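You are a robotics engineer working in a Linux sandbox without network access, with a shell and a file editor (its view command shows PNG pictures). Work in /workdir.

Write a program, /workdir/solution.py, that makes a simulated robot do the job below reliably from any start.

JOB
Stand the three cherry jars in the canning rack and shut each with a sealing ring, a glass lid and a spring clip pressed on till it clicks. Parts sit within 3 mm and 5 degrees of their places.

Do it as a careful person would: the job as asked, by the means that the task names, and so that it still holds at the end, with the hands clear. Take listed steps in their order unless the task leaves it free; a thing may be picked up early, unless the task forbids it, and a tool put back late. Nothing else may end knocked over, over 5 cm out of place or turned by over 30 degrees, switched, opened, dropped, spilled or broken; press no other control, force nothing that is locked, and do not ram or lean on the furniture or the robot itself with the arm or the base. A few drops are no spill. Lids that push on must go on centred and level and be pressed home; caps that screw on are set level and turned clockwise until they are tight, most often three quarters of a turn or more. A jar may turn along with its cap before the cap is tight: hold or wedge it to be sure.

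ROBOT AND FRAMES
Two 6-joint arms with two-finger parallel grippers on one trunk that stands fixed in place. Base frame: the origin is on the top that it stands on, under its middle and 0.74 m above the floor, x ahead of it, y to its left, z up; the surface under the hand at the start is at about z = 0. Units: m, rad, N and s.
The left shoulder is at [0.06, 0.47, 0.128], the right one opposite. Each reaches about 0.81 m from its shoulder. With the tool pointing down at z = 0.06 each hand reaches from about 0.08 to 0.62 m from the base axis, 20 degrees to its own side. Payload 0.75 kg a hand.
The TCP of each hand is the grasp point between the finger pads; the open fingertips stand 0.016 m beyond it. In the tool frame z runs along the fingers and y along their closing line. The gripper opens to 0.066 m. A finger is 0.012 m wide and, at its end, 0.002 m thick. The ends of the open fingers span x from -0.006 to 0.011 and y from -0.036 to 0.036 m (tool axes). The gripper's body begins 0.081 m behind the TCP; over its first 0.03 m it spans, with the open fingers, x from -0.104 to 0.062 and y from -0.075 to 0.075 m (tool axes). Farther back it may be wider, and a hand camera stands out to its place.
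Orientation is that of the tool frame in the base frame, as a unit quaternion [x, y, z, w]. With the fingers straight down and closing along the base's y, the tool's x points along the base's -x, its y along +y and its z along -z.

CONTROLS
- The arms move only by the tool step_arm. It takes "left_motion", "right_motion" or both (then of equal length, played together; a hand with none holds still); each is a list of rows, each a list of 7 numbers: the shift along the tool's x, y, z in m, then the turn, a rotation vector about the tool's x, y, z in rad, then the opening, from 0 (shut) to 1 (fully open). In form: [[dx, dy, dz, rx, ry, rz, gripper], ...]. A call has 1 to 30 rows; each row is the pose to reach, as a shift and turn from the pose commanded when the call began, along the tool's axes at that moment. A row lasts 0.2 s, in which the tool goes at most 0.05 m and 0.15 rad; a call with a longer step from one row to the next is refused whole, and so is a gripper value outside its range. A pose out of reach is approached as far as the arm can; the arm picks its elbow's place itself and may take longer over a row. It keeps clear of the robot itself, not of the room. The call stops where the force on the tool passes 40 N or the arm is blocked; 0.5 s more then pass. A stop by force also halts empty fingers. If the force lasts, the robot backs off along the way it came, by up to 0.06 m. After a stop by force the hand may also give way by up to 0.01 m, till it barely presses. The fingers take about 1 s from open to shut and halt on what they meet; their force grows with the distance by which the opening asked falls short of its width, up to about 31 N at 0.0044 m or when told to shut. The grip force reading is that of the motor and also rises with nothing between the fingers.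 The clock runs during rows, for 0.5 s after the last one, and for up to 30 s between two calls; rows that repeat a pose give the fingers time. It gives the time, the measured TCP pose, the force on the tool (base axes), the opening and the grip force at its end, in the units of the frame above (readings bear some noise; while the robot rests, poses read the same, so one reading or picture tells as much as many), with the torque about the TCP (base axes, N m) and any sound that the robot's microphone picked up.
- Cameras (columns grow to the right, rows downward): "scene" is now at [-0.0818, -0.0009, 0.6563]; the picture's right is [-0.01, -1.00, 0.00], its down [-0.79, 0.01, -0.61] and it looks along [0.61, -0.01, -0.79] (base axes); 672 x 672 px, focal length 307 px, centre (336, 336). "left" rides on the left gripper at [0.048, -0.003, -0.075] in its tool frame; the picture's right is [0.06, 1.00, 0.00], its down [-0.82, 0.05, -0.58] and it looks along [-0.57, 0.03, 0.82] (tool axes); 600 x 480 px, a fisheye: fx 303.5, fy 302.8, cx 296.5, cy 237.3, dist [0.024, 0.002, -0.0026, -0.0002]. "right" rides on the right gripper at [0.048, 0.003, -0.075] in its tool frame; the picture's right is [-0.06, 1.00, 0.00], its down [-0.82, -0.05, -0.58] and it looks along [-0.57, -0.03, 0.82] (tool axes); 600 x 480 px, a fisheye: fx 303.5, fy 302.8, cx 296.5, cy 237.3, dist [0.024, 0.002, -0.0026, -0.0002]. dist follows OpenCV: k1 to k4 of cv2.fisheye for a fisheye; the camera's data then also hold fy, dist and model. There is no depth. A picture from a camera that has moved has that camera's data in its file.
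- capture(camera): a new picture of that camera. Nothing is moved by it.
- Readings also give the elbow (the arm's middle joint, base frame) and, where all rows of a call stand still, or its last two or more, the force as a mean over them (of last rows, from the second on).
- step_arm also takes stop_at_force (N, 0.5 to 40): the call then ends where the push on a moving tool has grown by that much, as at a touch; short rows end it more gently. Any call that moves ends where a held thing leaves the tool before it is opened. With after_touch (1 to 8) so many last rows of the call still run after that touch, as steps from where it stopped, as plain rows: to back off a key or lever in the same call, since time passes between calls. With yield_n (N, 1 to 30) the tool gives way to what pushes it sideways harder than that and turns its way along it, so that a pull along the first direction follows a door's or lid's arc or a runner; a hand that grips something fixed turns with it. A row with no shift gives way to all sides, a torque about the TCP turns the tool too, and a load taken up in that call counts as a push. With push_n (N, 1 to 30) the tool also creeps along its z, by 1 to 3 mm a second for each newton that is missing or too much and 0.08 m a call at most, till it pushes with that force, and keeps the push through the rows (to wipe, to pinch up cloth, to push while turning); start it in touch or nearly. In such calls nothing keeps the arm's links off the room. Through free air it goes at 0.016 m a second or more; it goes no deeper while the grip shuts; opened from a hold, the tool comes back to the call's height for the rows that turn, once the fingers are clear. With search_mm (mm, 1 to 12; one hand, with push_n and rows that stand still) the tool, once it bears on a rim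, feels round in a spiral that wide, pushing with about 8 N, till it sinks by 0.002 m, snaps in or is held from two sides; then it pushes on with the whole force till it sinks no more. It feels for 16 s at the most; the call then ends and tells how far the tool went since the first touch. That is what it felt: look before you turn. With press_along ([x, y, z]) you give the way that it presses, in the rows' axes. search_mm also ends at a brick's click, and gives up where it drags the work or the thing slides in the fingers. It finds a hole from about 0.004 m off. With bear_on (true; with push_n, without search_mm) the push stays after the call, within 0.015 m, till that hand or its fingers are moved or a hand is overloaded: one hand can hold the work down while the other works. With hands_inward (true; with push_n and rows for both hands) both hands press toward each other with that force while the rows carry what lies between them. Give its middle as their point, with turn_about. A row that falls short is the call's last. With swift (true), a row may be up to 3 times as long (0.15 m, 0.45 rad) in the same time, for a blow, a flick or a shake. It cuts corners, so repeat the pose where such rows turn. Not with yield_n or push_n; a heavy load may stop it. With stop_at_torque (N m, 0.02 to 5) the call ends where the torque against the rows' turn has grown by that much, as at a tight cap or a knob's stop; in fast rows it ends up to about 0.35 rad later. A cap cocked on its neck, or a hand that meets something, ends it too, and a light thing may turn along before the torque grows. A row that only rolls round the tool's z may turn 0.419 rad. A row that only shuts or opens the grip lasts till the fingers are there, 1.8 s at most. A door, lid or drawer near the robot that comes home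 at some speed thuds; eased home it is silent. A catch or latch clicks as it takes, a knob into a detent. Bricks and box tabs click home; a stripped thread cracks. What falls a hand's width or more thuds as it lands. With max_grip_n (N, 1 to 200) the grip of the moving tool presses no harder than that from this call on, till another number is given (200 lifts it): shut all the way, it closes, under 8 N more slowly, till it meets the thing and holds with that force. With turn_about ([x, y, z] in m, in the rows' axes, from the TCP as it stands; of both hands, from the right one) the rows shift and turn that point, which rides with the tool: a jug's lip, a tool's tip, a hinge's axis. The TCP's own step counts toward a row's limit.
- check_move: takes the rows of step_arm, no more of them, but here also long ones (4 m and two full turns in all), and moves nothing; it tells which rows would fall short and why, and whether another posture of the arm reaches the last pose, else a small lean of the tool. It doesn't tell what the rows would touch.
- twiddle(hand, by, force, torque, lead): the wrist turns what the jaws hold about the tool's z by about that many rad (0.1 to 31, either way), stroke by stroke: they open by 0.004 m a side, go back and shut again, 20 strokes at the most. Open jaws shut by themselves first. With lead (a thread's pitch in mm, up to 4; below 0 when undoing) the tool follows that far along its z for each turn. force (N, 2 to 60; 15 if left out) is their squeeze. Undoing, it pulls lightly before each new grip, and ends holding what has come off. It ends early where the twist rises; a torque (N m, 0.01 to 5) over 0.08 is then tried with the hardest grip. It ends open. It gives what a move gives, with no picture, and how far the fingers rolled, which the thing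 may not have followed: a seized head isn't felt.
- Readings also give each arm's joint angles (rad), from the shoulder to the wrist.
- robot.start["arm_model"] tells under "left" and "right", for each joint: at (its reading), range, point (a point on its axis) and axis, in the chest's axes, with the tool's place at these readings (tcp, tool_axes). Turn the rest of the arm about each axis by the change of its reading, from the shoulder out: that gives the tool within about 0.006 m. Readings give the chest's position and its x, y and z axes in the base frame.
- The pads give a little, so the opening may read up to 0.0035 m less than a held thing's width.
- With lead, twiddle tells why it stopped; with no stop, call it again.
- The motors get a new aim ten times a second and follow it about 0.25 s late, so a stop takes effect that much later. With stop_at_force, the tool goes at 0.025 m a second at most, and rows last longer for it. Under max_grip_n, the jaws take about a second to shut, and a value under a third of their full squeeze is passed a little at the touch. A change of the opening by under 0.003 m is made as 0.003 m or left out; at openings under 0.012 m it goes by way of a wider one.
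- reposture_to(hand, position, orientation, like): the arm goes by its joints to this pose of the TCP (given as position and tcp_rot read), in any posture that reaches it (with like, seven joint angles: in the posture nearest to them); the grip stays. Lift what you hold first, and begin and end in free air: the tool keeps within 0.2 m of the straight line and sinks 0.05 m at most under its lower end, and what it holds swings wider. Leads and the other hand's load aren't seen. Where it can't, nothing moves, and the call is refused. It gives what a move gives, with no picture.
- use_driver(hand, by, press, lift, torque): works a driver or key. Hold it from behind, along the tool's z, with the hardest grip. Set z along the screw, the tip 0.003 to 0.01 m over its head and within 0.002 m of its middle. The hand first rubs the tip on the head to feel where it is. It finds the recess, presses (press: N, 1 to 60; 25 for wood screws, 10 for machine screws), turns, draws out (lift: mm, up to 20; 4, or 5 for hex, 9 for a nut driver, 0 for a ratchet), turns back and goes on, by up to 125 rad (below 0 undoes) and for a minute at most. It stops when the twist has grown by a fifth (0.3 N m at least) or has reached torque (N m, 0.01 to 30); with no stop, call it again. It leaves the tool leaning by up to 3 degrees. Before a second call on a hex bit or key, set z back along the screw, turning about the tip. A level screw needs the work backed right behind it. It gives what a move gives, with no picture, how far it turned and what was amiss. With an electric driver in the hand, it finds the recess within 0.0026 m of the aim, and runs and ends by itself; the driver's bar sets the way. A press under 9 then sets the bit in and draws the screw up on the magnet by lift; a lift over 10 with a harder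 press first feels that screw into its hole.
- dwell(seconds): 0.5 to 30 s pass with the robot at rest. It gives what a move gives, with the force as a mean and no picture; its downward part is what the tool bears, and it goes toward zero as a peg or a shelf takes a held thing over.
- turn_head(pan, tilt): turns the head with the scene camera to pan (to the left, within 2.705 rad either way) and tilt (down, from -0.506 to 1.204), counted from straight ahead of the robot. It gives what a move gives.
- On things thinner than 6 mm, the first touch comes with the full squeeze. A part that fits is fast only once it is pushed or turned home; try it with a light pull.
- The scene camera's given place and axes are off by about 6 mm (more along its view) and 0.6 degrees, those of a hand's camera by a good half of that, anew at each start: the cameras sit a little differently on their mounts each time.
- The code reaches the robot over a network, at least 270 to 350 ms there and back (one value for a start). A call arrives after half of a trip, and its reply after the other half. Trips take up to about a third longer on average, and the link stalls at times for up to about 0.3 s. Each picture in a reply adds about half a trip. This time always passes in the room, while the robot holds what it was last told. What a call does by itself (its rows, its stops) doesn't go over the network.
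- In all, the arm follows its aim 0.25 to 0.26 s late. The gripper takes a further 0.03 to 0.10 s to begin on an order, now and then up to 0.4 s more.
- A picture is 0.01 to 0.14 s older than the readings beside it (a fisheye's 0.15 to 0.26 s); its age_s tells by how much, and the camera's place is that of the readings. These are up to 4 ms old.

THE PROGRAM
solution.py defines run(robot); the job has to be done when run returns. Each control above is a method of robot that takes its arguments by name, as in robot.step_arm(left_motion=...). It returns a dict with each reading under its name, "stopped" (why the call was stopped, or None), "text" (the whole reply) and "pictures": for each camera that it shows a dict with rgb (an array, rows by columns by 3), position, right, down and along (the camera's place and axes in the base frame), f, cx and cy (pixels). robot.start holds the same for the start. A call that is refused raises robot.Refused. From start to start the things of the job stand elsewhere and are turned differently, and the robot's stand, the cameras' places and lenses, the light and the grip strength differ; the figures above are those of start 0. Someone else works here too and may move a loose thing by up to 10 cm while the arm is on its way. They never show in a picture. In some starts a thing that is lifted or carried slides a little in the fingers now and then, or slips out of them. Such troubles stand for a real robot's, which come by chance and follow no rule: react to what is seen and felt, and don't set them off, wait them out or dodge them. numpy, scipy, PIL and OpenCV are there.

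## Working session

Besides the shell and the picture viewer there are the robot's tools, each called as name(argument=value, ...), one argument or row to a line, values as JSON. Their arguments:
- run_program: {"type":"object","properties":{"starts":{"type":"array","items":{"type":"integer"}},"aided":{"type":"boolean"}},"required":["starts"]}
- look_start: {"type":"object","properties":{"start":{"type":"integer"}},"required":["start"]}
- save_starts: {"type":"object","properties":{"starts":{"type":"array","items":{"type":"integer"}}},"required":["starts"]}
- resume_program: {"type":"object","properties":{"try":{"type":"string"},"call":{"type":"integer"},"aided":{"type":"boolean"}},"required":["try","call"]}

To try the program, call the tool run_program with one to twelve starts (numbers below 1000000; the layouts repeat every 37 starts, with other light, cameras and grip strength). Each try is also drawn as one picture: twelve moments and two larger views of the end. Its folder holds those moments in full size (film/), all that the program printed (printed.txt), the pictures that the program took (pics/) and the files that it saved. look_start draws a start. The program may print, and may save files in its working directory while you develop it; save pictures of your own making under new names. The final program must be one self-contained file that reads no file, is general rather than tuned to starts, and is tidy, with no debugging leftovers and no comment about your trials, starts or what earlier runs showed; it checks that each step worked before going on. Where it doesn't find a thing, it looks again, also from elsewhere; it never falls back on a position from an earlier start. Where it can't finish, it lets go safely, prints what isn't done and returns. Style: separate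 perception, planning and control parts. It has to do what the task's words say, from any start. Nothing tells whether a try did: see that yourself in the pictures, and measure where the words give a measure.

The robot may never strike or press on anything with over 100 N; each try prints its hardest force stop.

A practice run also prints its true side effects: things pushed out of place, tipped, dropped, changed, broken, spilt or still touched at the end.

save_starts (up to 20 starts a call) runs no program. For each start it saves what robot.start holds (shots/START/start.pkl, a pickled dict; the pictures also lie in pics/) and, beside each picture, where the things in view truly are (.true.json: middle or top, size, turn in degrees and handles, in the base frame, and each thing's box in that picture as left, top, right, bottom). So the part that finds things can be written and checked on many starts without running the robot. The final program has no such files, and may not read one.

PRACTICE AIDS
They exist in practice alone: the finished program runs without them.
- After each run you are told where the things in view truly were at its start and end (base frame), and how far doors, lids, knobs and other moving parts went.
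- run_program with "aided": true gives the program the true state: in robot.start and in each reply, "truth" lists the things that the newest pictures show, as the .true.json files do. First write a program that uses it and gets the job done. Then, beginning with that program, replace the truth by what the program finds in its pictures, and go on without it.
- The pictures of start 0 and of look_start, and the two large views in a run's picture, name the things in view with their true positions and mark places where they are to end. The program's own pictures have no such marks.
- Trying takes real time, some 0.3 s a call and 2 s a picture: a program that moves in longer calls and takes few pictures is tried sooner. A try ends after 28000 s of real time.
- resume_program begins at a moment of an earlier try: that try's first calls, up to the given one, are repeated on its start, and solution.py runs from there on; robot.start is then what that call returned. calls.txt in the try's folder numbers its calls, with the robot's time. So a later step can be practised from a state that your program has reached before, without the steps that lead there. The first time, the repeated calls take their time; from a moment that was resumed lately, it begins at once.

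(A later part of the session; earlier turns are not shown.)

```bash
cd /workdir && cat dev/src/10_geometry* dev/src/20_parts* dev/src/30_calib*
```

```text
"""Stand three cherry jars in the canning rack and shut each with ring, lid and clip.

Parts of the program: geometry, perception, planning, control and the job itself.
Units are metres, radians and newtons; poses are 4 x 4 matrices in the base frame.
"""
import copy
import itertools
from dataclasses import dataclass

import cv2
import numpy as np
from scipy import ndimage
from scipy.optimize import least_squares
from scipy.spatial import cKDTree
from scipy.spatial.transform import Rotation

# =====================================================================================
# Geometry
# =====================================================================================

X, Y, Z = np.eye(3)
SIDES = ("left", "right")
rad = np.radians
inv = np.linalg.inv
norm = np.linalg.norm


class Trouble(Exception):
    """A step that did not work out."""


def turn(axis, angle):
    """Rotation matrices about the x (0), y (1) or z (2) axis."""
    angle = np.asarray(angle, float)
    i, j = (axis + 1) % 3, (axis + 2) % 3
    matrix = np.zeros(angle.shape + (3, 3))
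    matrix[..., axis, axis] = 1.0
    matrix[..., i, i] = matrix[..., j, j] = np.cos(angle)
    matrix[..., j, i] = np.sin(angle)
    matrix[..., i, j] = -matrix[..., j, i]
    return matrix


def from_rotvec(vector):
    return cv2.Rodrigues(np.array(vector, float))[0]


def to_rotvec(matrix):
    return Rotation.from_matrix(matrix[..., :3, :3]).as_rotvec()


def pose(position=(0.0, 0.0, 0.0), rotation=np.eye(3)):
    position = np.asarray(position, float)
    result = np.zeros(position.shape[:-1] + (4, 4))
    result[..., :3, :3], result[..., :3, 3], result[..., 3, 3] = rotation, position, 1.0
    return result


def small_pose(six):
    """The pose for a shift (first three numbers) and a rotation vector (last three)."""
    return pose(six[:3], from_rotvec(six[3:]))


def flat_pose(x, y, z, yaw):
    return pose((x, y, z), turn(2, yaw))


def shifted(frame, shift):
    return pose(frame[:3, 3] + shift, frame[:3, :3])


def blend(first, second, share):
    rotation = from_rotvec(share * to_rotvec(first[:3, :3].T @ second[:3, :3]))
    return pose(first[:3, 3] + share * (second[:3, 3] - first[:3, 3]), first[:3, :3] @ rotation)


def apply(frame, points):
    return np.asarray(points, float) @ frame[:3, :3].T + frame[:3, 3]


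def unit(vector):
    return vector / (norm(vector, axis=-1, keepdims=True) + 1e-12)


def wrap(angle, period=2 * np.pi):
    return (angle + period / 2) % period - period / 2


def bearing(vector):
    return np.arctan2(vector[1], vector[0])


def heading(angle):
    return np.stack([np.cos(angle), np.sin(angle), np.zeros_like(angle)], -1)


def spokes(count):
    """Level unit vectors all the way round."""
    return heading(np.arange(count) * 2 * np.pi / count)


def angle_between(first, second):
    return np.arccos(np.clip(unit(first) @ unit(second), -1.0, 1.0))


def tool_axes(azimuth, lean=0.0):
    """Fingers down with the camera looking towards azimuth, the tips then leant that way."""
    return turn(2, azimuth) @ turn(1, np.pi - lean)


class Kinematics:
    """The nominal arm: waist, shoulder, elbow and a three-joint wrist."""

    UPPER_ARM = np.array([0.0595, 0.0, 0.3])
    FOREARM = 0.3
    HAND = 0.1997
    JOINTS = [0, 1, 3, 4, 5, 6]
    MASSES = ((1, 0.8), (2, 0.3), (3, 0.45), (5, 0.75))

    def __init__(self, start, side):
        model = start["arm_model"][side]
        self.shoulder = np.round(np.add(start["chest position"], model["point"][1]), 3)
        mirrored = np.sign(model["axis"][0][2])
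        self.sign = np.array([mirrored, 1, 1, mirrored, 1, mirrored])
        self.low, self.high = np.array(model["range"])[self.JOINTS].T

    def chain(self, q):
        """Elbow, wrist centre and tool pose for one or many sets of joint angles."""
        q = np.asarray(q, float)
        waist = turn(2, q[..., 0])
        elbow = self.shoulder + waist @ turn(1, q[..., 1]) @ self.UPPER_ARM
        forearm = waist @ turn(1, q[..., 1] + q[..., 2])
        wrist = elbow + self.FOREARM * forearm[..., 2]
        hand = forearm @ turn(2, q[..., 3]) @ turn(1, q[..., 4]) @ turn(2, q[..., 5])
        return elbow, wrist, pose(wrist + self.HAND * hand[..., 2], hand)

    def forward(self, q):
        return self.chain(q)[2]

    def inverse(self, tool):
        """Joint angles, elbow up and wrist bent down, for one or many poses; NaN if out of reach."""
        x, y, z = np.moveaxis(tool[..., :3, 3] - self.HAND * tool[..., :3, 2] - self.shoulder, -1, 0)
        upper, kink = norm(self.UPPER_ARM), np.arctan2(self.UPPER_ARM[0], self.UPPER_ARM[2])
        cosine = (x * x + y * y + z * z - upper ** 2 - self.FOREARM ** 2) / (2 * upper * self.FOREARM)
        bend = np.arccos(np.where(np.abs(cosine) <= 1, cosine, np.nan))
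        waist, elbow = np.arctan2(y, x), bend + kink
        shoulder = np.arctan2(np.hypot(x, y), z) - kink - np.arctan2(
            self.FOREARM * np.sin(bend), upper + self.FOREARM * cosine)
        rest = turn(1, -shoulder - elbow) @ turn(2, -waist) @ tool[..., :3, :3]
        return np.stack([waist, shoulder, elbow, np.arctan2(rest[..., 1, 2], rest[..., 0, 2]),
                         np.arccos(np.clip(rest[..., 2, 2], -1, 1)),
                         np.arctan2(rest[..., 2, 1], -rest[..., 2, 0])], -1)

    def axes(self, q):
        """A point on each joint's axis, and the axes."""
        elbow, wrist, tool = self.chain(q)
        waist = turn(2, q[0])
        forearm = waist @ turn(1, q[1] + q[2]) @ turn(2, q[3])
        return (np.array([self.shoulder, self.shoulder, elbow, elbow, wrist, wrist]),
                np.array([Z, waist[:, 1], waist[:, 1], forearm[:, 2], forearm[:, 1], tool[:3, 2]]))

    def levers(self, q, point):
        """How each joint moves a point of the hand (6 x 3)."""
        origins, axes = self.axes(q)
        return np.cross(axes, point - origins)

    def gravity(self, q, payload=0.0):
        """The torque that the arm's weight and a payload put on each joint."""
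        elbow, wrist, tool = self.chain(q)
        origins, axes = self.axes(q)
        centres = ((self.shoulder + elbow) / 2, elbow + 0.35 * (wrist - elbow),
                   elbow + 0.75 * (wrist - elbow), tool[:3, 3] - 0.12 * tool[:3, 2], tool[:3, 3])
        torque = np.zeros(6)
        for (last, mass), centre in zip(self.MASSES + ((5, payload),), centres):
            torque[:last + 1] -= 9.81 * mass * np.cross(axes, centre - origins)[:last + 1, 2]
        return torque


class ArmModel:
    """The true arm: the nominal one with errors in joint zeros, footing and camera mount."""

    SPREAD = np.array([0.02, 0.012, 0.012, 0.04, 0.03, 0.03]
                      + [0.004] * 3 + [0.01] * 3 + [0.0025] * 3 + [0.005] * 3)

    def __init__(self, start, side):
        self.nominal = Kinematics(start, side)
        read = pose(start[side + "_position"],
                    Rotation.from_quat(start[side + "_tcp_rot"]).as_matrix())
        self.given_mount = inv(read) @ given_camera(start["pictures"][side])
        self.set_errors(np.zeros(len(self.SPREAD)))

    def set_errors(self, errors):
        self.errors = np.array(errors)
        foot = pose(self.nominal.shoulder)
        self.footing = foot @ small_pose(errors[6:12]) @ inv(foot)
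        self.mount = self.given_mount @ small_pose(errors[12:])

    def tool(self, q):
        return self.footing @ self.nominal.forward(q + self.errors[:6])

    def camera(self, q):
        return self.tool(q) @ self.mount

    def joints(self, tool):
        return self.nominal.inverse(inv(self.footing) @ tool) - self.errors[:6]


def given_camera(picture):
    axes = np.array([picture["right"], picture["down"], picture["along"]]).T
    return pose(picture["position"], Rotation.from_matrix(axes).as_matrix())


class View:
    """A picture with its lens, the pose of its camera and, where known, those of tool and rack."""

    def __init__(self, picture, camera):
        self.rgb = np.asarray(picture["rgb"], np.float32)
        self.camera = camera
        self.centre = np.array([picture["cx"], picture["cy"]], float)
        self.focal = np.array([picture["f"], picture.get("fy", picture["f"])], float)
        self.fisheye = picture.get("dist")
        self.clear = np.ones(self.rgb.shape[:2], np.float32)
        self.fields = {}
        self.tool = self.rack = None

    @property
    def eye(self):
        return self.camera[:3, 3]

    def hide(self, points):
        """Leave out the part of the picture that a body with these corners covers."""
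        hull = cv2.convexHull(np.rint(self.project(points)).astype(np.int32))
        cv2.fillConvexPoly(self.clear, hull, 0.0)
        cv2.polylines(self.clear, [hull], True, 0.0, 5)

    def _stretch(self, angle):
        k, square = self.fisheye, angle * angle
        return 1 + square * (k[0] + square * (k[1] + square * (k[2] + square * k[3])))

    def project(self, points, camera=None):
        camera = self.camera if camera is None else camera
        local = (np.asarray(points, float) - camera[:3, 3]) @ camera[:3, :3]
        if self.fisheye is None:
            scale = 1 / np.maximum(local[..., 2], 1e-6)
        else:
            off_axis = np.hypot(local[..., 0], local[..., 1]) + 1e-12
            angle = np.arctan2(off_axis, local[..., 2])
            scale = angle * self._stretch(np.minimum(angle, 1.5)) / off_axis
        return self.centre + self.focal * local[..., :2] * scale[..., None]

    def rays(self, pixels):
        plane = (np.asarray(pixels, float) - self.centre) / self.focal
        radius = norm(plane, axis=-1, keepdims=True) + 1e-12
        if self.fisheye is None:
            angle = np.arctan(radius)
        else:
            angle = radius
            for _ in range(6):
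                angle = radius / self._stretch(angle)
        local = np.concatenate([plane * np.sin(angle) / radius, np.cos(angle)], -1)
        return local @ self.camera[:3, :3].T

    def on_level(self, pixels, height):
        rays = self.rays(pixels)
        return self.eye + rays * ((height - self.eye[2]) / np.minimum(rays[..., 2:], -1e-3))


def sample(image, pixels, outside=0.0):
    """Values of an image at sub-pixel places (an array of at least 1 x 1 x 2)."""
    pixels = np.asarray(pixels, np.float32)
    flat = pixels.reshape(-1, pixels.shape[-2], 2)
    values = cv2.remap(image, flat, None, cv2.INTER_LINEAR, borderValue=(outside,) * 4)
    return values.reshape(pixels.shape[:-1] + image.shape[2:])


class Plan:
    """A level raster over the table; columns run along x and rows along y."""

    def __init__(self, low, high, step):
        self.low, self.step = np.array(low[:2], float), step
        x, y = (np.arange(a, b, step) for a, b in zip(low[:2], high[:2]))
        self.xy = np.stack(np.meshgrid(x, y), -1)

    @classmethod
    def around(cls, centre, half, step):
        return cls(np.subtract(centre[:2], half), np.add(centre[:2], half), step)

    def points(self, height):
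        return np.dstack([self.xy, np.full(self.xy.shape[:2], height)])

    def draw(self, view, image, height):
        """An image of a view as it looks from straight above on the level at this height."""
        return sample(image, view.project(self.points(height)))

    def blur(self, image, size):
        return cv2.GaussianBlur(image, (0, 0), size / self.step)

    def peaks(self, score, apart, least):
        """Places (x, y, score) of the local maxima, best first, to a fraction of a cell."""
        size = 2 * int(apart / self.step) + 1
        top = (score >= cv2.dilate(score, np.ones((size, size), np.uint8))) & (score > least)
        top[[0, -1]] = top[:, [0, -1]] = False
        row, column = np.nonzero(top)
        here, shifts = score[row, column], []
        for down, across in ((0, 1), (1, 0)):
            before, after = score[row - down, column - across], score[row + down, column + across]
            shifts.append(0.5 * (before - after) / np.minimum(before - 2 * here + after, -1e-9))
        found = np.c_[self.xy[row, column] + self.step * np.transpose(shifts), here]
        return found[np.argsort(-here)]


# Sizes of the things.  Jar, ring and lid have their origin in the middle of the underside,
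# the ring with its tab along x.  The clip spans x, with its origin under its shoulders.

RACK_RADIUS = 0.115
PLATE_TOP = 0.01
CUP_TOP, CUP_RADIUS = 0.03, 0.032
CUPS = 0.062 * heading(rad([90, 210, 330])) + PLATE_TOP * Z
HANDLES = rad([30, 150, 270])
HANDLE_OUT, HANDLE_HALF, HANDLE_TOP = 0.105, 0.028, 0.045
HOLES = np.concatenate([0.113 * share * spokes(6 * (k + 1)) + PLATE_TOP * Z
                        for k, share in enumerate((0.16, 0.36, 0.56, 0.74, 0.9))])
BOARD_TOP, PEG_SEAT = 0.008, 0.02
RING_BOARD, CLIP_BOARD = (0.135, 0.105), (0.135, 0.04)
PEGS = np.array([(x, -0.05, 0.0) for x in (-0.09, 0.0, 0.09)])
BLOCK_HALF, BLOCK_TOP, BLOCK_PITCH = (0.025, 0.013), 0.038, 0.09
POT_RADIUS, POT_HEIGHT, POT_HANDLES = 0.122, 0.17, 0.157
LEAFLET_HALF, LEAFLET_DEPTH, LEAFLET_HEIGHT = 0.21, 0.193, 0.265

JAR_RADIUS, JAR_SHOULDER, JAR_FLANGE, JAR_HEIGHT = 0.028, 0.0634, 0.082, 0.085
JAR_MASS = 0.2
RING_INNER, RING_OUTER, RING_HEIGHT = 0.0232, 0.0285, 0.003
TAB_END, TAB_HALF = 0.0375, 0.005
LID_RADIUS, LID_PLUG, LID_HEIGHT = 0.028, 0.009, 0.019
CLIP_HALF = 0.007
CLIP_SIDE = np.array([[0.008, 0.0134], [0.012, 0.0006], [0.0294, 0.0006], [0.0294, -0.0196],
                      [0.0286, -0.0211], [0.0333, -0.0264]])
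CLIP_LINE = np.insert(np.r_[CLIP_SIDE[::-1] * (-1, 1), CLIP_SIDE], 1, 0.0, axis=1)

# How high above the jar's foot each part sits in the end.
SEATS = {"jar": 0.0, "ring": JAR_FLANGE, "lid": JAR_HEIGHT - LID_PLUG,
         "clip": JAR_HEIGHT - LID_PLUG + LID_HEIGHT}


@dataclass(eq=False)
class Thing:
    kind: str
    frame: np.ndarray
    score: float = 0.0
    failed: tuple = ()  # the tool's axes in tries at picking it up that came to nothing

    @property
    def position(self):
        return self.frame[:3, 3]

    @property
    def up(self):
        """That axis of the thing which points most nearly upwards."""
        axis = self.frame[:3, np.abs(self.frame[2, :3]).argmax()]
        return axis * np.sign(axis[2])


# =====================================================================================
# Perception
# =====================================================================================

def brightness(view):
    return np.log(view.rgb.mean(2) + 8)


def find_holes(view, centre):
    """Pixels of the round dark holes on the rack's plate around centre."""
    plan = Plan.around(centre, 0.16, 0.0007)
    grey = plan.draw(view, brightness(view), PLATE_TOP)
    smooth = plan.blur(grey, 0.0012)
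    around = np.min([np.roll(smooth, tuple(np.rint(step[:2] * 0.0053 / plan.step).astype(int)), (0, 1))
                     for step in spokes(12)], 0)
    spots = plan.peaks(plan.blur(grey, 0.003) - plan.blur(grey, 0.001), 0.002, 0.02)
    cells = np.rint((spots[:, :2] - plan.low) / plan.step).astype(int)
    spots = spots[(around - smooth)[cells[:, 1], cells[:, 0]] > 0.12]
    return view.project(np.c_[spots[:, :2], np.full(len(spots), PLATE_TOP)])


def align_holes(seen, rack, reach, swing, zoom):
    """Move points seen on the plate so that most of them lie on the rack's holes."""
    plan = Plan.around((0, 0), 0.26, 0.001)
    gaps = cKDTree(HOLES[:, :2]).query(plan.xy, distance_upper_bound=0.008)[0]
    reward = np.exp(-(gaps / 0.0025) ** 2)
    local = apply(inv(rack), seen)
    shifts = Plan.around((0, 0), reach, 0.002).xy.reshape(-1, 1, 2)
    best, moved = -1.0, None
    for angle, scale in itertools.product(np.arange(-swing, swing + 0.01, 0.025),
                                          np.arange(1 - zoom, 1.01 + zoom, 0.03)):
        trials = scale * (local @ turn(2, angle))[:, :2] + shifts
        cells = np.clip(np.rint((trials - plan.low) / plan.step).astype(int), 0, len(reward) - 1)
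        scores = reward[cells[..., 1], cells[..., 0]].sum(1)
        if scores.max() > best:
            best, moved = scores.max(), trials[scores.argmax()]
    return moved


def match_holes(view, rack, reach, swing=0.0, zoom=0.0):
    """Which holes a view shows, their pixels and the camera pose that they imply; or None."""
    pixels = find_holes(view, rack[:3, 3])
    if len(pixels) < 12:
        return None
    holes, tree = apply(rack, HOLES), cKDTree(HOLES[:, :2])
    local = align_holes(view.on_level(pixels, PLATE_TOP), rack, reach, swing, zoom)
    trial = copy.copy(view)
    for gate in (0.004, 0.003, 0.002, 0.001):
        gaps, index = tree.query(local)
        good = gaps < gate
        if good.sum() < 12:
            return None
        fit = least_squares(
            lambda step: (view.project(holes[index[good]], trial.camera @ small_pose(step))
                          - pixels[good]).ravel(), np.zeros(6), loss="soft_l1", f_scale=0.4)
        trial.camera = trial.camera @ small_pose(fit.x)
        local = apply(inv(rack), trial.on_level(pixels, PLATE_TOP))[:, :2]
    if good.sum() < 0.55 * len(pixels) or fit.fun.std() > 0.5:
        return None
    return index[good], pixels[good], trial.camera


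def locate_rack(view, rack):
    """The rack's pose, near the given one, as its holes show it in a view; or None."""
    level = flat_pose(*rack[:2, 3], 0.0, bearing(rack[:, 0]))
    match = match_holes(view, level, 0.008, 0.025) or match_holes(view, level, 0.04, 0.125)
    if match is None:
        return None
    index, pixels, _ = match
    spread = np.array([0.05, 0.05, 0.001, 0.002, 0.002, 0.2])
    weight = np.sqrt(Calibration.HOLES_PER_VIEW / len(index)) / Calibration.PIXEL_NOISE
    fit = least_squares(lambda step: np.r_[step, weight * (view.project(
        apply(level @ small_pose(step * spread), HOLES[index])) - pixels).ravel()], np.zeros(6))
    return level @ small_pose(fit.x * spread)


def align_views(views, rack):
    """Correct the cameras of views that show the rack, so that all show it at this pose."""
    for view in views:
        if view.rack is not None:
            view.camera, view.rack = rack @ inv(view.rack) @ view.camera, rack


def slopes(function, at, steps):
    """A function's value and its derivatives by finite differences."""
    value = function(at)
    return value, np.transpose([(function(at + step) - value) / step.sum() for step in np.diag(steps)])


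class Calibration:
    """Fits both arms' errors and the rack's place to the holes that the hand cameras saw."""

    PIXEL_NOISE = 0.25
    HOLES_PER_VIEW = 12

    def __init__(self, models, rack):
        self.models = models
        self.place = np.array([rack[0, 3], rack[1, 3], bearing(rack[:, 0])])
        self.first_place = self.place.copy()
        self.sightings = []
        size = len(ArmModel.SPREAD)
        self.columns = {side: np.r_[k * size:(k + 1) * size, 2 * size:2 * size + 3]
                        for k, side in enumerate(SIDES)}
        self.spread = np.r_[ArmModel.SPREAD, ArmModel.SPREAD, 0.01, 0.01, 0.1]
        self.information = np.diag(self.spread ** -2)

    @property
    def rack(self):
        return flat_pose(*self.place[:2], 0.0, self.place[2])

    def _linearise(self, side, q, view, index):
        """Where holes should show, how that depends on the unknowns, and the view's weight."""
        model, errors = self.models[side], self.models[side].errors

        def pixels(unknowns):
            model.set_errors(unknowns[:-3])
            rack = flat_pose(*unknowns[-3:-1], 0.0, unknowns[-1])
            return view.project(apply(rack, HOLES[index]), model.camera(q)).ravel()

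        value, slope = slopes(pixels, np.r_[errors, self.place], np.full(len(errors) + 3, 1e-5))
        model.set_errors(errors)
        full = np.zeros((len(value), len(self.spread)))
        full[:, self.columns[side]] = slope
        return value, full, self.HOLES_PER_VIEW / len(index) / self.PIXEL_NOISE ** 2

    def add(self, side, q, view, index, pixels):
        """Take in one view and refit; returns the worst view's misfit in pixels."""
        self.sightings.append((side, q, view, index, pixels))
        for _ in range(3):
            offsets = np.concatenate([self.models[s].errors for s in SIDES]
                                     + [self.place - self.first_place])
            self.information, pull, misfits = np.diag(self.spread ** -2), offsets / self.spread ** 2, []
            for *sighting, seen in self.sightings:
                value, slope, weight = self._linearise(*sighting)
                self.information = self.information + weight * slope.T @ slope
                pull = pull + weight * slope.T @ (value - seen.ravel())
                misfits.append(np.sqrt(np.mean((value - seen.ravel()) ** 2)))
            offsets = offsets - np.linalg.solve(self.information, pull)
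            for s in SIDES:
                self.models[s].set_errors(offsets[self.columns[s][:-3]])
            self.place = self.first_place + offsets[-3:]
        return max(misfits)

    def gain(self, side, q, view):
        """How much a view from these joint angles would tell."""
        _, slope, weight = self._linearise(side, q, view, np.arange(0, len(HOLES), 5))
        return np.linalg.slogdet(self.information + weight * slope.T @ slope)[1]
```

```bash
cd /workdir && cat dev/src/40_* 
```

```text
# Things are found by their colours and by the directions of their edges.

def tints(rgb):
    """Red against green, blue against green, and green, all as logarithms."""
    red, green, blue = np.moveaxis(np.log(rgb + 8), -1, 0)
    return red - green, blue - green, green


def ramp(value, none, full):
    return np.clip((value - none) / (full - none), 0, 1)


def colour(red=(-9, 9), blue=(-9, 9), green=(0, 9)):
    """A test of how well colours lie within these ranges of tint."""
    def test(rgb):
        return np.prod([ramp(tint, low - soft, low + soft) * ramp(tint, high + soft, high - soft)
                        for tint, (low, high), soft in zip(tints(rgb), (red, blue, green), (0.04, 0.04, 0.2))], 0)
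    return test


def levelled(cosine, sine):
    """A field of doubled angles whose length is near one on clear lines and near zero elsewhere."""
    strength = np.hypot(cosine, sine)
    floor = 8 * np.median(strength[strength > 0]) + 1e-9 if strength.any() else 1.0
    return np.dstack([cosine, sine]) / (cv2.dilate(strength, np.ones((3, 3), np.uint8)) + floor)[..., None]


def edges(rgb):
    smooth = np.atleast_3d(cv2.GaussianBlur(rgb, (0, 0), 0.8))
    dy, dx = np.gradient(smooth, axis=(0, 1))
    return levelled((dx * dx - dy * dy).sum(2), 2 * (dx * dy).sum(2))


def orange_edges(rgb):
    return edges(rgb[..., 0] - rgb[..., 1])


def bright_lines(rgb):
    dy, dx = np.gradient(cv2.GaussianBlur(np.sqrt(rgb @ np.float32([0.2, 0.1, 0.7])), (0, 0), 0.8))
    (dxy, dxx), dyy = np.gradient(dx), np.gradient(dy, axis=0)
    cosine, sine = (dyy - dxx) / 2, -dxy
    bend = np.hypot(cosine, sine)
    crest = np.maximum(bend - (dxx + dyy) / 2 - 0.3 * np.hypot(dx, dy), 0) ** 2 / (bend + 1e-9)
    return levelled(cosine * crest, sine * crest)


def agreement(field, across):
    """How well a field says that there is a line square to these unit vectors."""
    x, y = across[..., 0], across[..., 1]
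    return field[..., 0] * (x * x - y * y) + field[..., 1] * 2 * x * y


def circle(radius, height, facing=0, centre=(0.0, 0.0, 0.0), count=36):
    """Marks on an edge, each a point, a direction and the side from which alone it shows."""
    out = spokes(count)
    return np.stack([centre + radius * out + height * Z, np.cross(Z, out), facing * out], 1)


def polyline(corners, spacing, facing=(0.0, 0.0, 0.0)):
    marks = []
    for start, end in zip(np.array(corners), np.array(corners[1:])):
        count = max(1, round(norm(end - start) / spacing))
        marks += [(start + (k + 0.5) / count * (end - start), unit(end - start), facing) for k in range(count)]
    return np.array(marks)


def rectangle(half, height, spacing, centre=(0.0, 0.0, 0.0)):
    signs = [(1, 1, 1), (-1, 1, 1), (-1, -1, 1), (1, -1, 1), (1, 1, 1)]
    return polyline(np.multiply(signs, (*half, height)) + centre, spacing)


def rounds(height, *radii):
    return np.concatenate([circle(radius, height, count=18)[:, 0] for radius in radii])


def frames(half, height, *margins):
    return np.concatenate([rectangle(np.add(half, margin), height, 0.02)[:, 0] for margin in margins])


@dataclass
class Look:
    """What a thing looks like, how it usually rests, and how far it may be from resting so."""
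    lines: callable
    marks: np.ndarray
    paint: callable = None
    inside: np.ndarray = None
    outside: np.ndarray = None
    rest: np.ndarray = None
    yaws: np.ndarray = (0.0,)
    rise: float = 0.0
    tilt: float = 0.0
    least: float = 0.2


def board_look(half, more_marks, yaws):
    return Look(edges, np.concatenate([rectangle(half, BOARD_TOP, 0.012)] + more_marks),
                colour(red=(0.1, 0.6), blue=(-9, -0.12)),
                frames(half, BOARD_TOP, -0.01, -0.03), frames(half, BOARD_TOP, 0.012, 0.025),
                pose(), rad(np.arange(0, yaws, 5)))


RED = colour(red=(0.42, 9), blue=(-0.24, 9))
ORANGE = colour(red=(0.55, 9), blue=(-9, -0.22))
TAB = [(RING_OUTER, TAB_HALF, 0.002), (TAB_END, TAB_HALF, 0.002),
       (TAB_END, -TAB_HALF, 0.002), (RING_OUTER, -TAB_HALF, 0.002)]
LEAFLET_FACE = np.array([(0, 1, 0), (0, -1, 0), (1, -1, 1), (1, 1, 1), (0, 1, 0)]) * (
    LEAFLET_DEPTH, LEAFLET_HALF, LEAFLET_HEIGHT)
LOOKS = {
    "rack": Look(edges, np.concatenate([circle(RACK_RADIUS, PLATE_TOP, -1, count=60)]
                                       + [circle(0.031, CUP_TOP - PLATE_TOP, 0, cup) for cup in CUPS]),
                 colour(red=(-0.07, 0.13), blue=(-0.14, 0.06), green=(4.0, 9)),
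                 rounds(PLATE_TOP, 0.03, 0.09, 0.105), rounds(PLATE_TOP, 0.13, 0.14),
                 pose(), rad(np.arange(0, 120, 5))),
    "ring board": board_look(RING_BOARD, [circle(0.022, PEG_SEAT + 0.002, 0, peg, 12) for peg in PEGS], 360),
    "clip board": board_look(CLIP_BOARD, [rectangle(BLOCK_HALF, BLOCK_TOP, 0.012, k * BLOCK_PITCH * X)
                                          for k in (-1, 0, 1)], 180),
    "pot": Look(edges, np.r_[circle(POT_RADIUS, POT_HEIGHT, count=72), circle(POT_RADIUS, 0.003, 1, count=72)],
                colour(red=(-9, -0.06), blue=(0.02, 9)), rounds(0.0, 0.06, 0.11), None, pose()),
    "leaflet": Look(edges, polyline(LEAFLET_FACE, 0.015), colour(red=(-0.04, 0.15), green=(4.6, 9)),
                    polyline(LEAFLET_FACE[:2] + (0.015, 0, 0.02), 0.015)[:, 0],
                    polyline(LEAFLET_FACE[[3, 0, 1, 2]] * (0.6, 1.25, 0) - 0.02 * X, 0.015)[:, 0], pose(), rad(np.arange(-45, 46, 3))),
    "jar": Look(edges, np.r_[circle(0.0203, JAR_HEIGHT), circle(0.0274, 0.0647), circle(0.0278, JAR_FLANGE)],
                RED, np.r_[rounds(0.066, 0.014), rounds(0.04, 0.012), rounds(0.015, 0.012)], rounds(0.066, 0.04), pose()),
    "ring": Look(orange_edges, np.r_[circle(RING_OUTER, 0.0, 1), circle(RING_OUTER, RING_HEIGHT, -1),
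                                     circle(RING_INNER, RING_HEIGHT, 1), circle(RING_INNER, 0.001, -1),
                                     polyline(TAB, 0.0015)],
                 ORANGE, np.r_[rounds(0.002, 0.026), [(0.034, y, 0.002) for y in (-0.002, 0, 0, 0.002)]],
                 rounds(0.002, 0.017), pose(0.012 * Z), rad(np.arange(0, 360, 20)), 0.012, 0.12),
    "lid": Look(edges, np.r_[circle(0.0277, 0.0175), circle(0.022, 0.0185), circle(0.0278, 0.0085, 1)],
                colour(red=(-9, 0.1), green=(3.7, 9)), rounds(0.018, 0.025), None,
                pose(0.004 * Z), (0.0,), 0.006, 0.25),
    "clip": Look(bright_lines, np.concatenate([polyline(CLIP_LINE + side * CLIP_HALF * Y, 0.0025, side * Y)
                                               for side in (-1, 1)]),
                 rest=pose(0.012 * Z, turn(0, np.pi / 2)), yaws=rad(np.arange(0, 360, 10)), rise=0.006, tilt=0.25),
    "upright clip": Look(edges, np.concatenate(
        [polyline(CLIP_LINE + side * CLIP_HALF * Y, 0.0025) for side in (-1, 1)]
        + [polyline([(x, -CLIP_HALF, z), (x, CLIP_HALF, z)], 0.0025)
           for x, z in ((-0.03, 0.0012), (-0.008, 0.014), (0.008, 0.014), (0.03, 0.0012))]),
        rest=pose(0.027 * Z), yaws=rad(np.arange(0, 180, 10)), rise=0.003, tilt=0.1),
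}


def look_of(thing):
    return LOOKS["upright clip" if thing.kind == "clip" and thing.frame[2, 2] > 0.7 else thing.kind]


def middle(thing):
    """The middle of what shows of a thing."""
    return apply(thing.frame, look_of(thing).marks[:, 0].mean(0))


def field_of(view, lines):
    if lines not in view.fields:
        view.fields[lines] = lines(view.rgb) * view.clear[..., None]
    return view.fields[lines]


def scan(look, rest, view, plan, count):
    """The places on a plan that most resemble a thing at rest, as (score, frame)."""
    marks = np.c_[apply(rest, look.marks[:, 0]), look.marks[:, 1] @ rest[:3, :3].T]
    marks = marks[(look.marks[:, 2] @ rest[2, :3] > -0.5) & (np.abs(marks[:, 5]) < 0.1)]
    patches = [(apply(rest, points), sign * 0.5 / len(points))
               for points, sign in ((look.inside, 1), (look.outside, -1)) if points is not None]
    points = np.concatenate([marks[:, :3]] + [patch for patch, _ in patches])
    shares = np.concatenate([np.zeros(len(marks))] + [np.full(len(patch), share) for patch, share in patches])
    tiers = ndimage.label(np.bincount(np.rint(points[:, 2] / 0.004).astype(int)))[0][
        np.rint(points[:, 2] / 0.004).astype(int)]
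    size = int(np.hypot(*points[:, :2].T).max() / plan.step) + 2
    rows, columns = plan.xy.shape[:2]
    wider = Plan(plan.low - size * plan.step, plan.xy[-1, -1] + (size + 0.5) * plan.step, plan.step)
    scores = np.zeros((len(look.yaws), rows, columns), np.float32)
    for tier in np.unique(tiers):
        chosen = tiers == tier
        pixels = view.project(wider.points(points[chosen, 2].mean()))
        rgb, clear = sample(view.rgb, pixels), sample(view.clear, pixels)
        layers = np.dstack([look.lines(rgb), look.paint(rgb) if look.paint else clear]).astype(np.float32)
        layers = cv2.GaussianBlur(layers * cv2.erode(clear, None)[..., None], (0, 0), 1.0)
        for score, yaw in zip(scores, look.yaws):
            doubled = 2 * (bearing(marks[:, 3:].T) + yaw + np.pi / 2)
            weights = np.c_[np.pad(1.5 * heading(doubled)[:, :2] / len(marks), ((0, len(points) - len(marks)), (0, 0))), shares]
            cells = np.rint(points @ turn(2, yaw).T / plan.step).astype(int)[chosen] + size
            kernel = np.zeros((2 * size + 1, 2 * size + 1, 3), np.float32)
            np.add.at(kernel, (cells[:, 1], cells[:, 0]), weights[chosen])
            for k in np.flatnonzero(kernel.any((0, 1))):
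                score += cv2.filter2D(layers[..., k], -1, kernel[..., k])[size:-size, size:-size]
    found = []
    for x, y, score in plan.peaks(scores.max(0), 0.012, 0.05)[:count]:
        column, row = np.rint((np.array([x, y]) - plan.low) / plan.step).astype(int)
        found.append((score, flat_pose(x, y, 0.0, look.yaws[scores[:, row, column].argmax()]) @ rest))
    return found


def shown_marks(look, frame, view):
    """Marks that face a view: points, pixels, unit vectors across them, and pixels per metre of shift."""
    points = apply(frame, look.marks[:, 0])
    along, facing = (look.marks[:, k] @ frame[:3, :3].T for k in (1, 2))
    shown = (facing * (view.eye - points)).sum(1) >= 0
    points, along = points[shown], along[shown]
    pixels = view.project(points + 1e-4 * np.r_[[0 * X], np.eye(3)][:, None])
    flow = (pixels[1:] - pixels[0]) / 1e-4
    across = unit(np.einsum("knp,nk->np", flow, along)[:, ::-1] * (1, -1))
    return points, pixels[0], across, np.einsum("knp,np->nk", flow, across)


def fit(look, seed, views, spread, reach, pivot):
    """Draw a thing's marks onto the lines that the views show within reach of them.

    It may shift along and turn about the axes of pivot, by about the six numbers of spread.
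    """
    state, frame = np.zeros(6), seed
    for width in np.geomspace(reach, 0.0003, 12):
        stiffness, pull = np.eye(6), -state
        for view in views:
            points, pixels, across, gains = shown_marks(look, frame, view)
            sigma = max(0.9, width * np.median(norm(gains, axis=1)))
            offsets = np.linspace(-2.2, 2.2, 2 * int(3 * sigma) + 3) * sigma
            field = sample(field_of(view, look.lines), pixels[:, None] + offsets[:, None] * across[:, None])
            votes = np.maximum(agreement(field, across[:, None]), 0) ** 3 * np.exp(-(offsets / sigma) ** 2 / 2)
            total = votes.sum(1) + 1e-9
            trust = total / (total + 0.15) * 30 / len(look.marks) / sigma ** 2
            slope = np.c_[gains @ pivot[:3, :3], np.cross(points - pivot[:3, 3], gains) @ pivot[:3, :3]] * spread
            stiffness = stiffness + (slope.T * trust) @ slope
            pull = pull + (slope.T * trust) @ (1.3 * votes @ offsets / total)
        state = state + np.linalg.solve(stiffness, pull)
        frame = pivot @ small_pose(state * spread) @ inv(pivot) @ seed
    return frame


def likeness(look, frame, view):
    """How well a view shows a thing at this place, and what share of it the view takes in."""
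    _, pixels, across, _ = shown_marks(look, frame, view)
    seen = sample(view.clear, pixels[None]).sum()
    field = sample(field_of(view, look.lines), pixels[:, None] + np.array([[-0.5], [0.5]]) * across[:, None])
    score = agreement(field, across[:, None]).max(1).sum() / (seen + 5)
    if look.paint:
        inside = view.project(apply(frame, look.inside))[None]
        clear = sample(view.clear, inside)
        score *= ramp((look.paint(sample(view.rgb, inside)) * clear).sum() / (clear.sum() + 0.1), 0.04, 0.3)
    return score, seen / len(pixels)


def rating(look, frame, views):
    scores, shares = np.transpose([likeness(look, frame, view) for view in views])
    return float(scores @ shares / (shares.sum() + 0.05))


def bare_stretches(ring, views):
    """For short stretches of a ring's near side, how plainly the views show it with no glass over it."""
    around, stretches = spokes(48), []
    for view in views:
        near = around[around @ unit((view.eye - ring.position) * (1, 1, 0)) > -0.1]
        pixels = view.project(ring.position + 0.0258 * near + RING_HEIGHT * Z)[None]
        bare = ORANGE(sample(view.rgb, pixels))[0]
        stretches += [bare[near @ way > 0.9].mean() for way in near[sample(view.clear, pixels)[0] > 0.5]]
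    return np.array(stretches or [1.0])


def best_views(views, point, count):
    """The views that show a point best."""
    def price(view):
        patch = view.project(point + 0.02 * spokes(8))[None]
        return norm(view.eye - point) ** 2 / (view.eye[2] - point[2]) / (sample(view.clear, patch).mean() + 1e-3)
    return [view for view in sorted(views, key=price)[:count] if 0 < price(view) < 2.5]


def place(thing, views, shift, tries=1, spread=None, pivot=None):
    """A thing put where it fits the views best, within about shift of where it is taken to be."""
    look, seed = look_of(thing), thing.frame
    if spread is None:
        spread = np.array([shift, shift, look.rise, look.tilt, look.tilt, 0.15 if len(look.yaws) > 1 else 0.0])
        pivot = pose(middle(thing))
    draws = np.random.default_rng(0).normal(size=(tries, 6)) * spread * (np.arange(tries) > 0)[:, None]
    options = [fit(look, pivot @ small_pose(draw) @ inv(pivot) @ seed, views, spread, 0.002 + shift / 4, pivot)
               for draw in draws]
    return max((Thing(thing.kind, frame, rating(look, frame, views)) for frame in options), key=by_score)


def by_score(thing):
    return thing.score


def place_held(thing, view, tool):
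    """A thing between the fingers, which can have slid along them or swung about their closing line."""
    return place(thing, [view], 0.002, 7, np.array([0.002, 0.0004, 0.002, 0.01, 0.06, 0.02]), tool @ pose(TIP))


def place_under_ring(jar, view):
    """A jar that shows past a ring held over it."""
    view = copy.copy(view)
    ring = cv2.dilate((ORANGE(view.rgb) > 0.5).astype(np.uint8), np.ones((7, 7), np.uint8))
    view.clear, view.fields = view.clear * (1 - ring), {}
    return place(jar, [view], 0.001, 3)


def find(kind, views, plans, count, apart=0.03):
    """Things of a kind that show in the views, each view being searched over its plan; best first."""
    look, seeds, found = LOOKS[kind], [], []
    rests = [shifted(look.rest, rise * Z) for rise in {-look.rise * 0.7, look.rise * 0.7}]
    hints = sorted((hint for view, plan in zip(views, plans) for rest in rests
                    for hint in scan(look, rest, view, plan, count + 2)), key=lambda hint: -hint[0])
    for _, seed in hints:
        if len(seeds) < 4 * count + 2 and all(norm((seed - other)[:2, 3]) > 0.008 for other in seeds):
            seeds.append(seed)
            good = best_views(views, seed[:3, 3], 3)
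            found += [place(Thing(kind, seed), good, plans[0].step * 2, 5 if look.tilt else 2)] if good else []
    things = []
    for thing in sorted(found, key=by_score, reverse=True):
        if all(norm(thing.position - other.position) > apart for other in things):
            things.append(thing)
    return things
```

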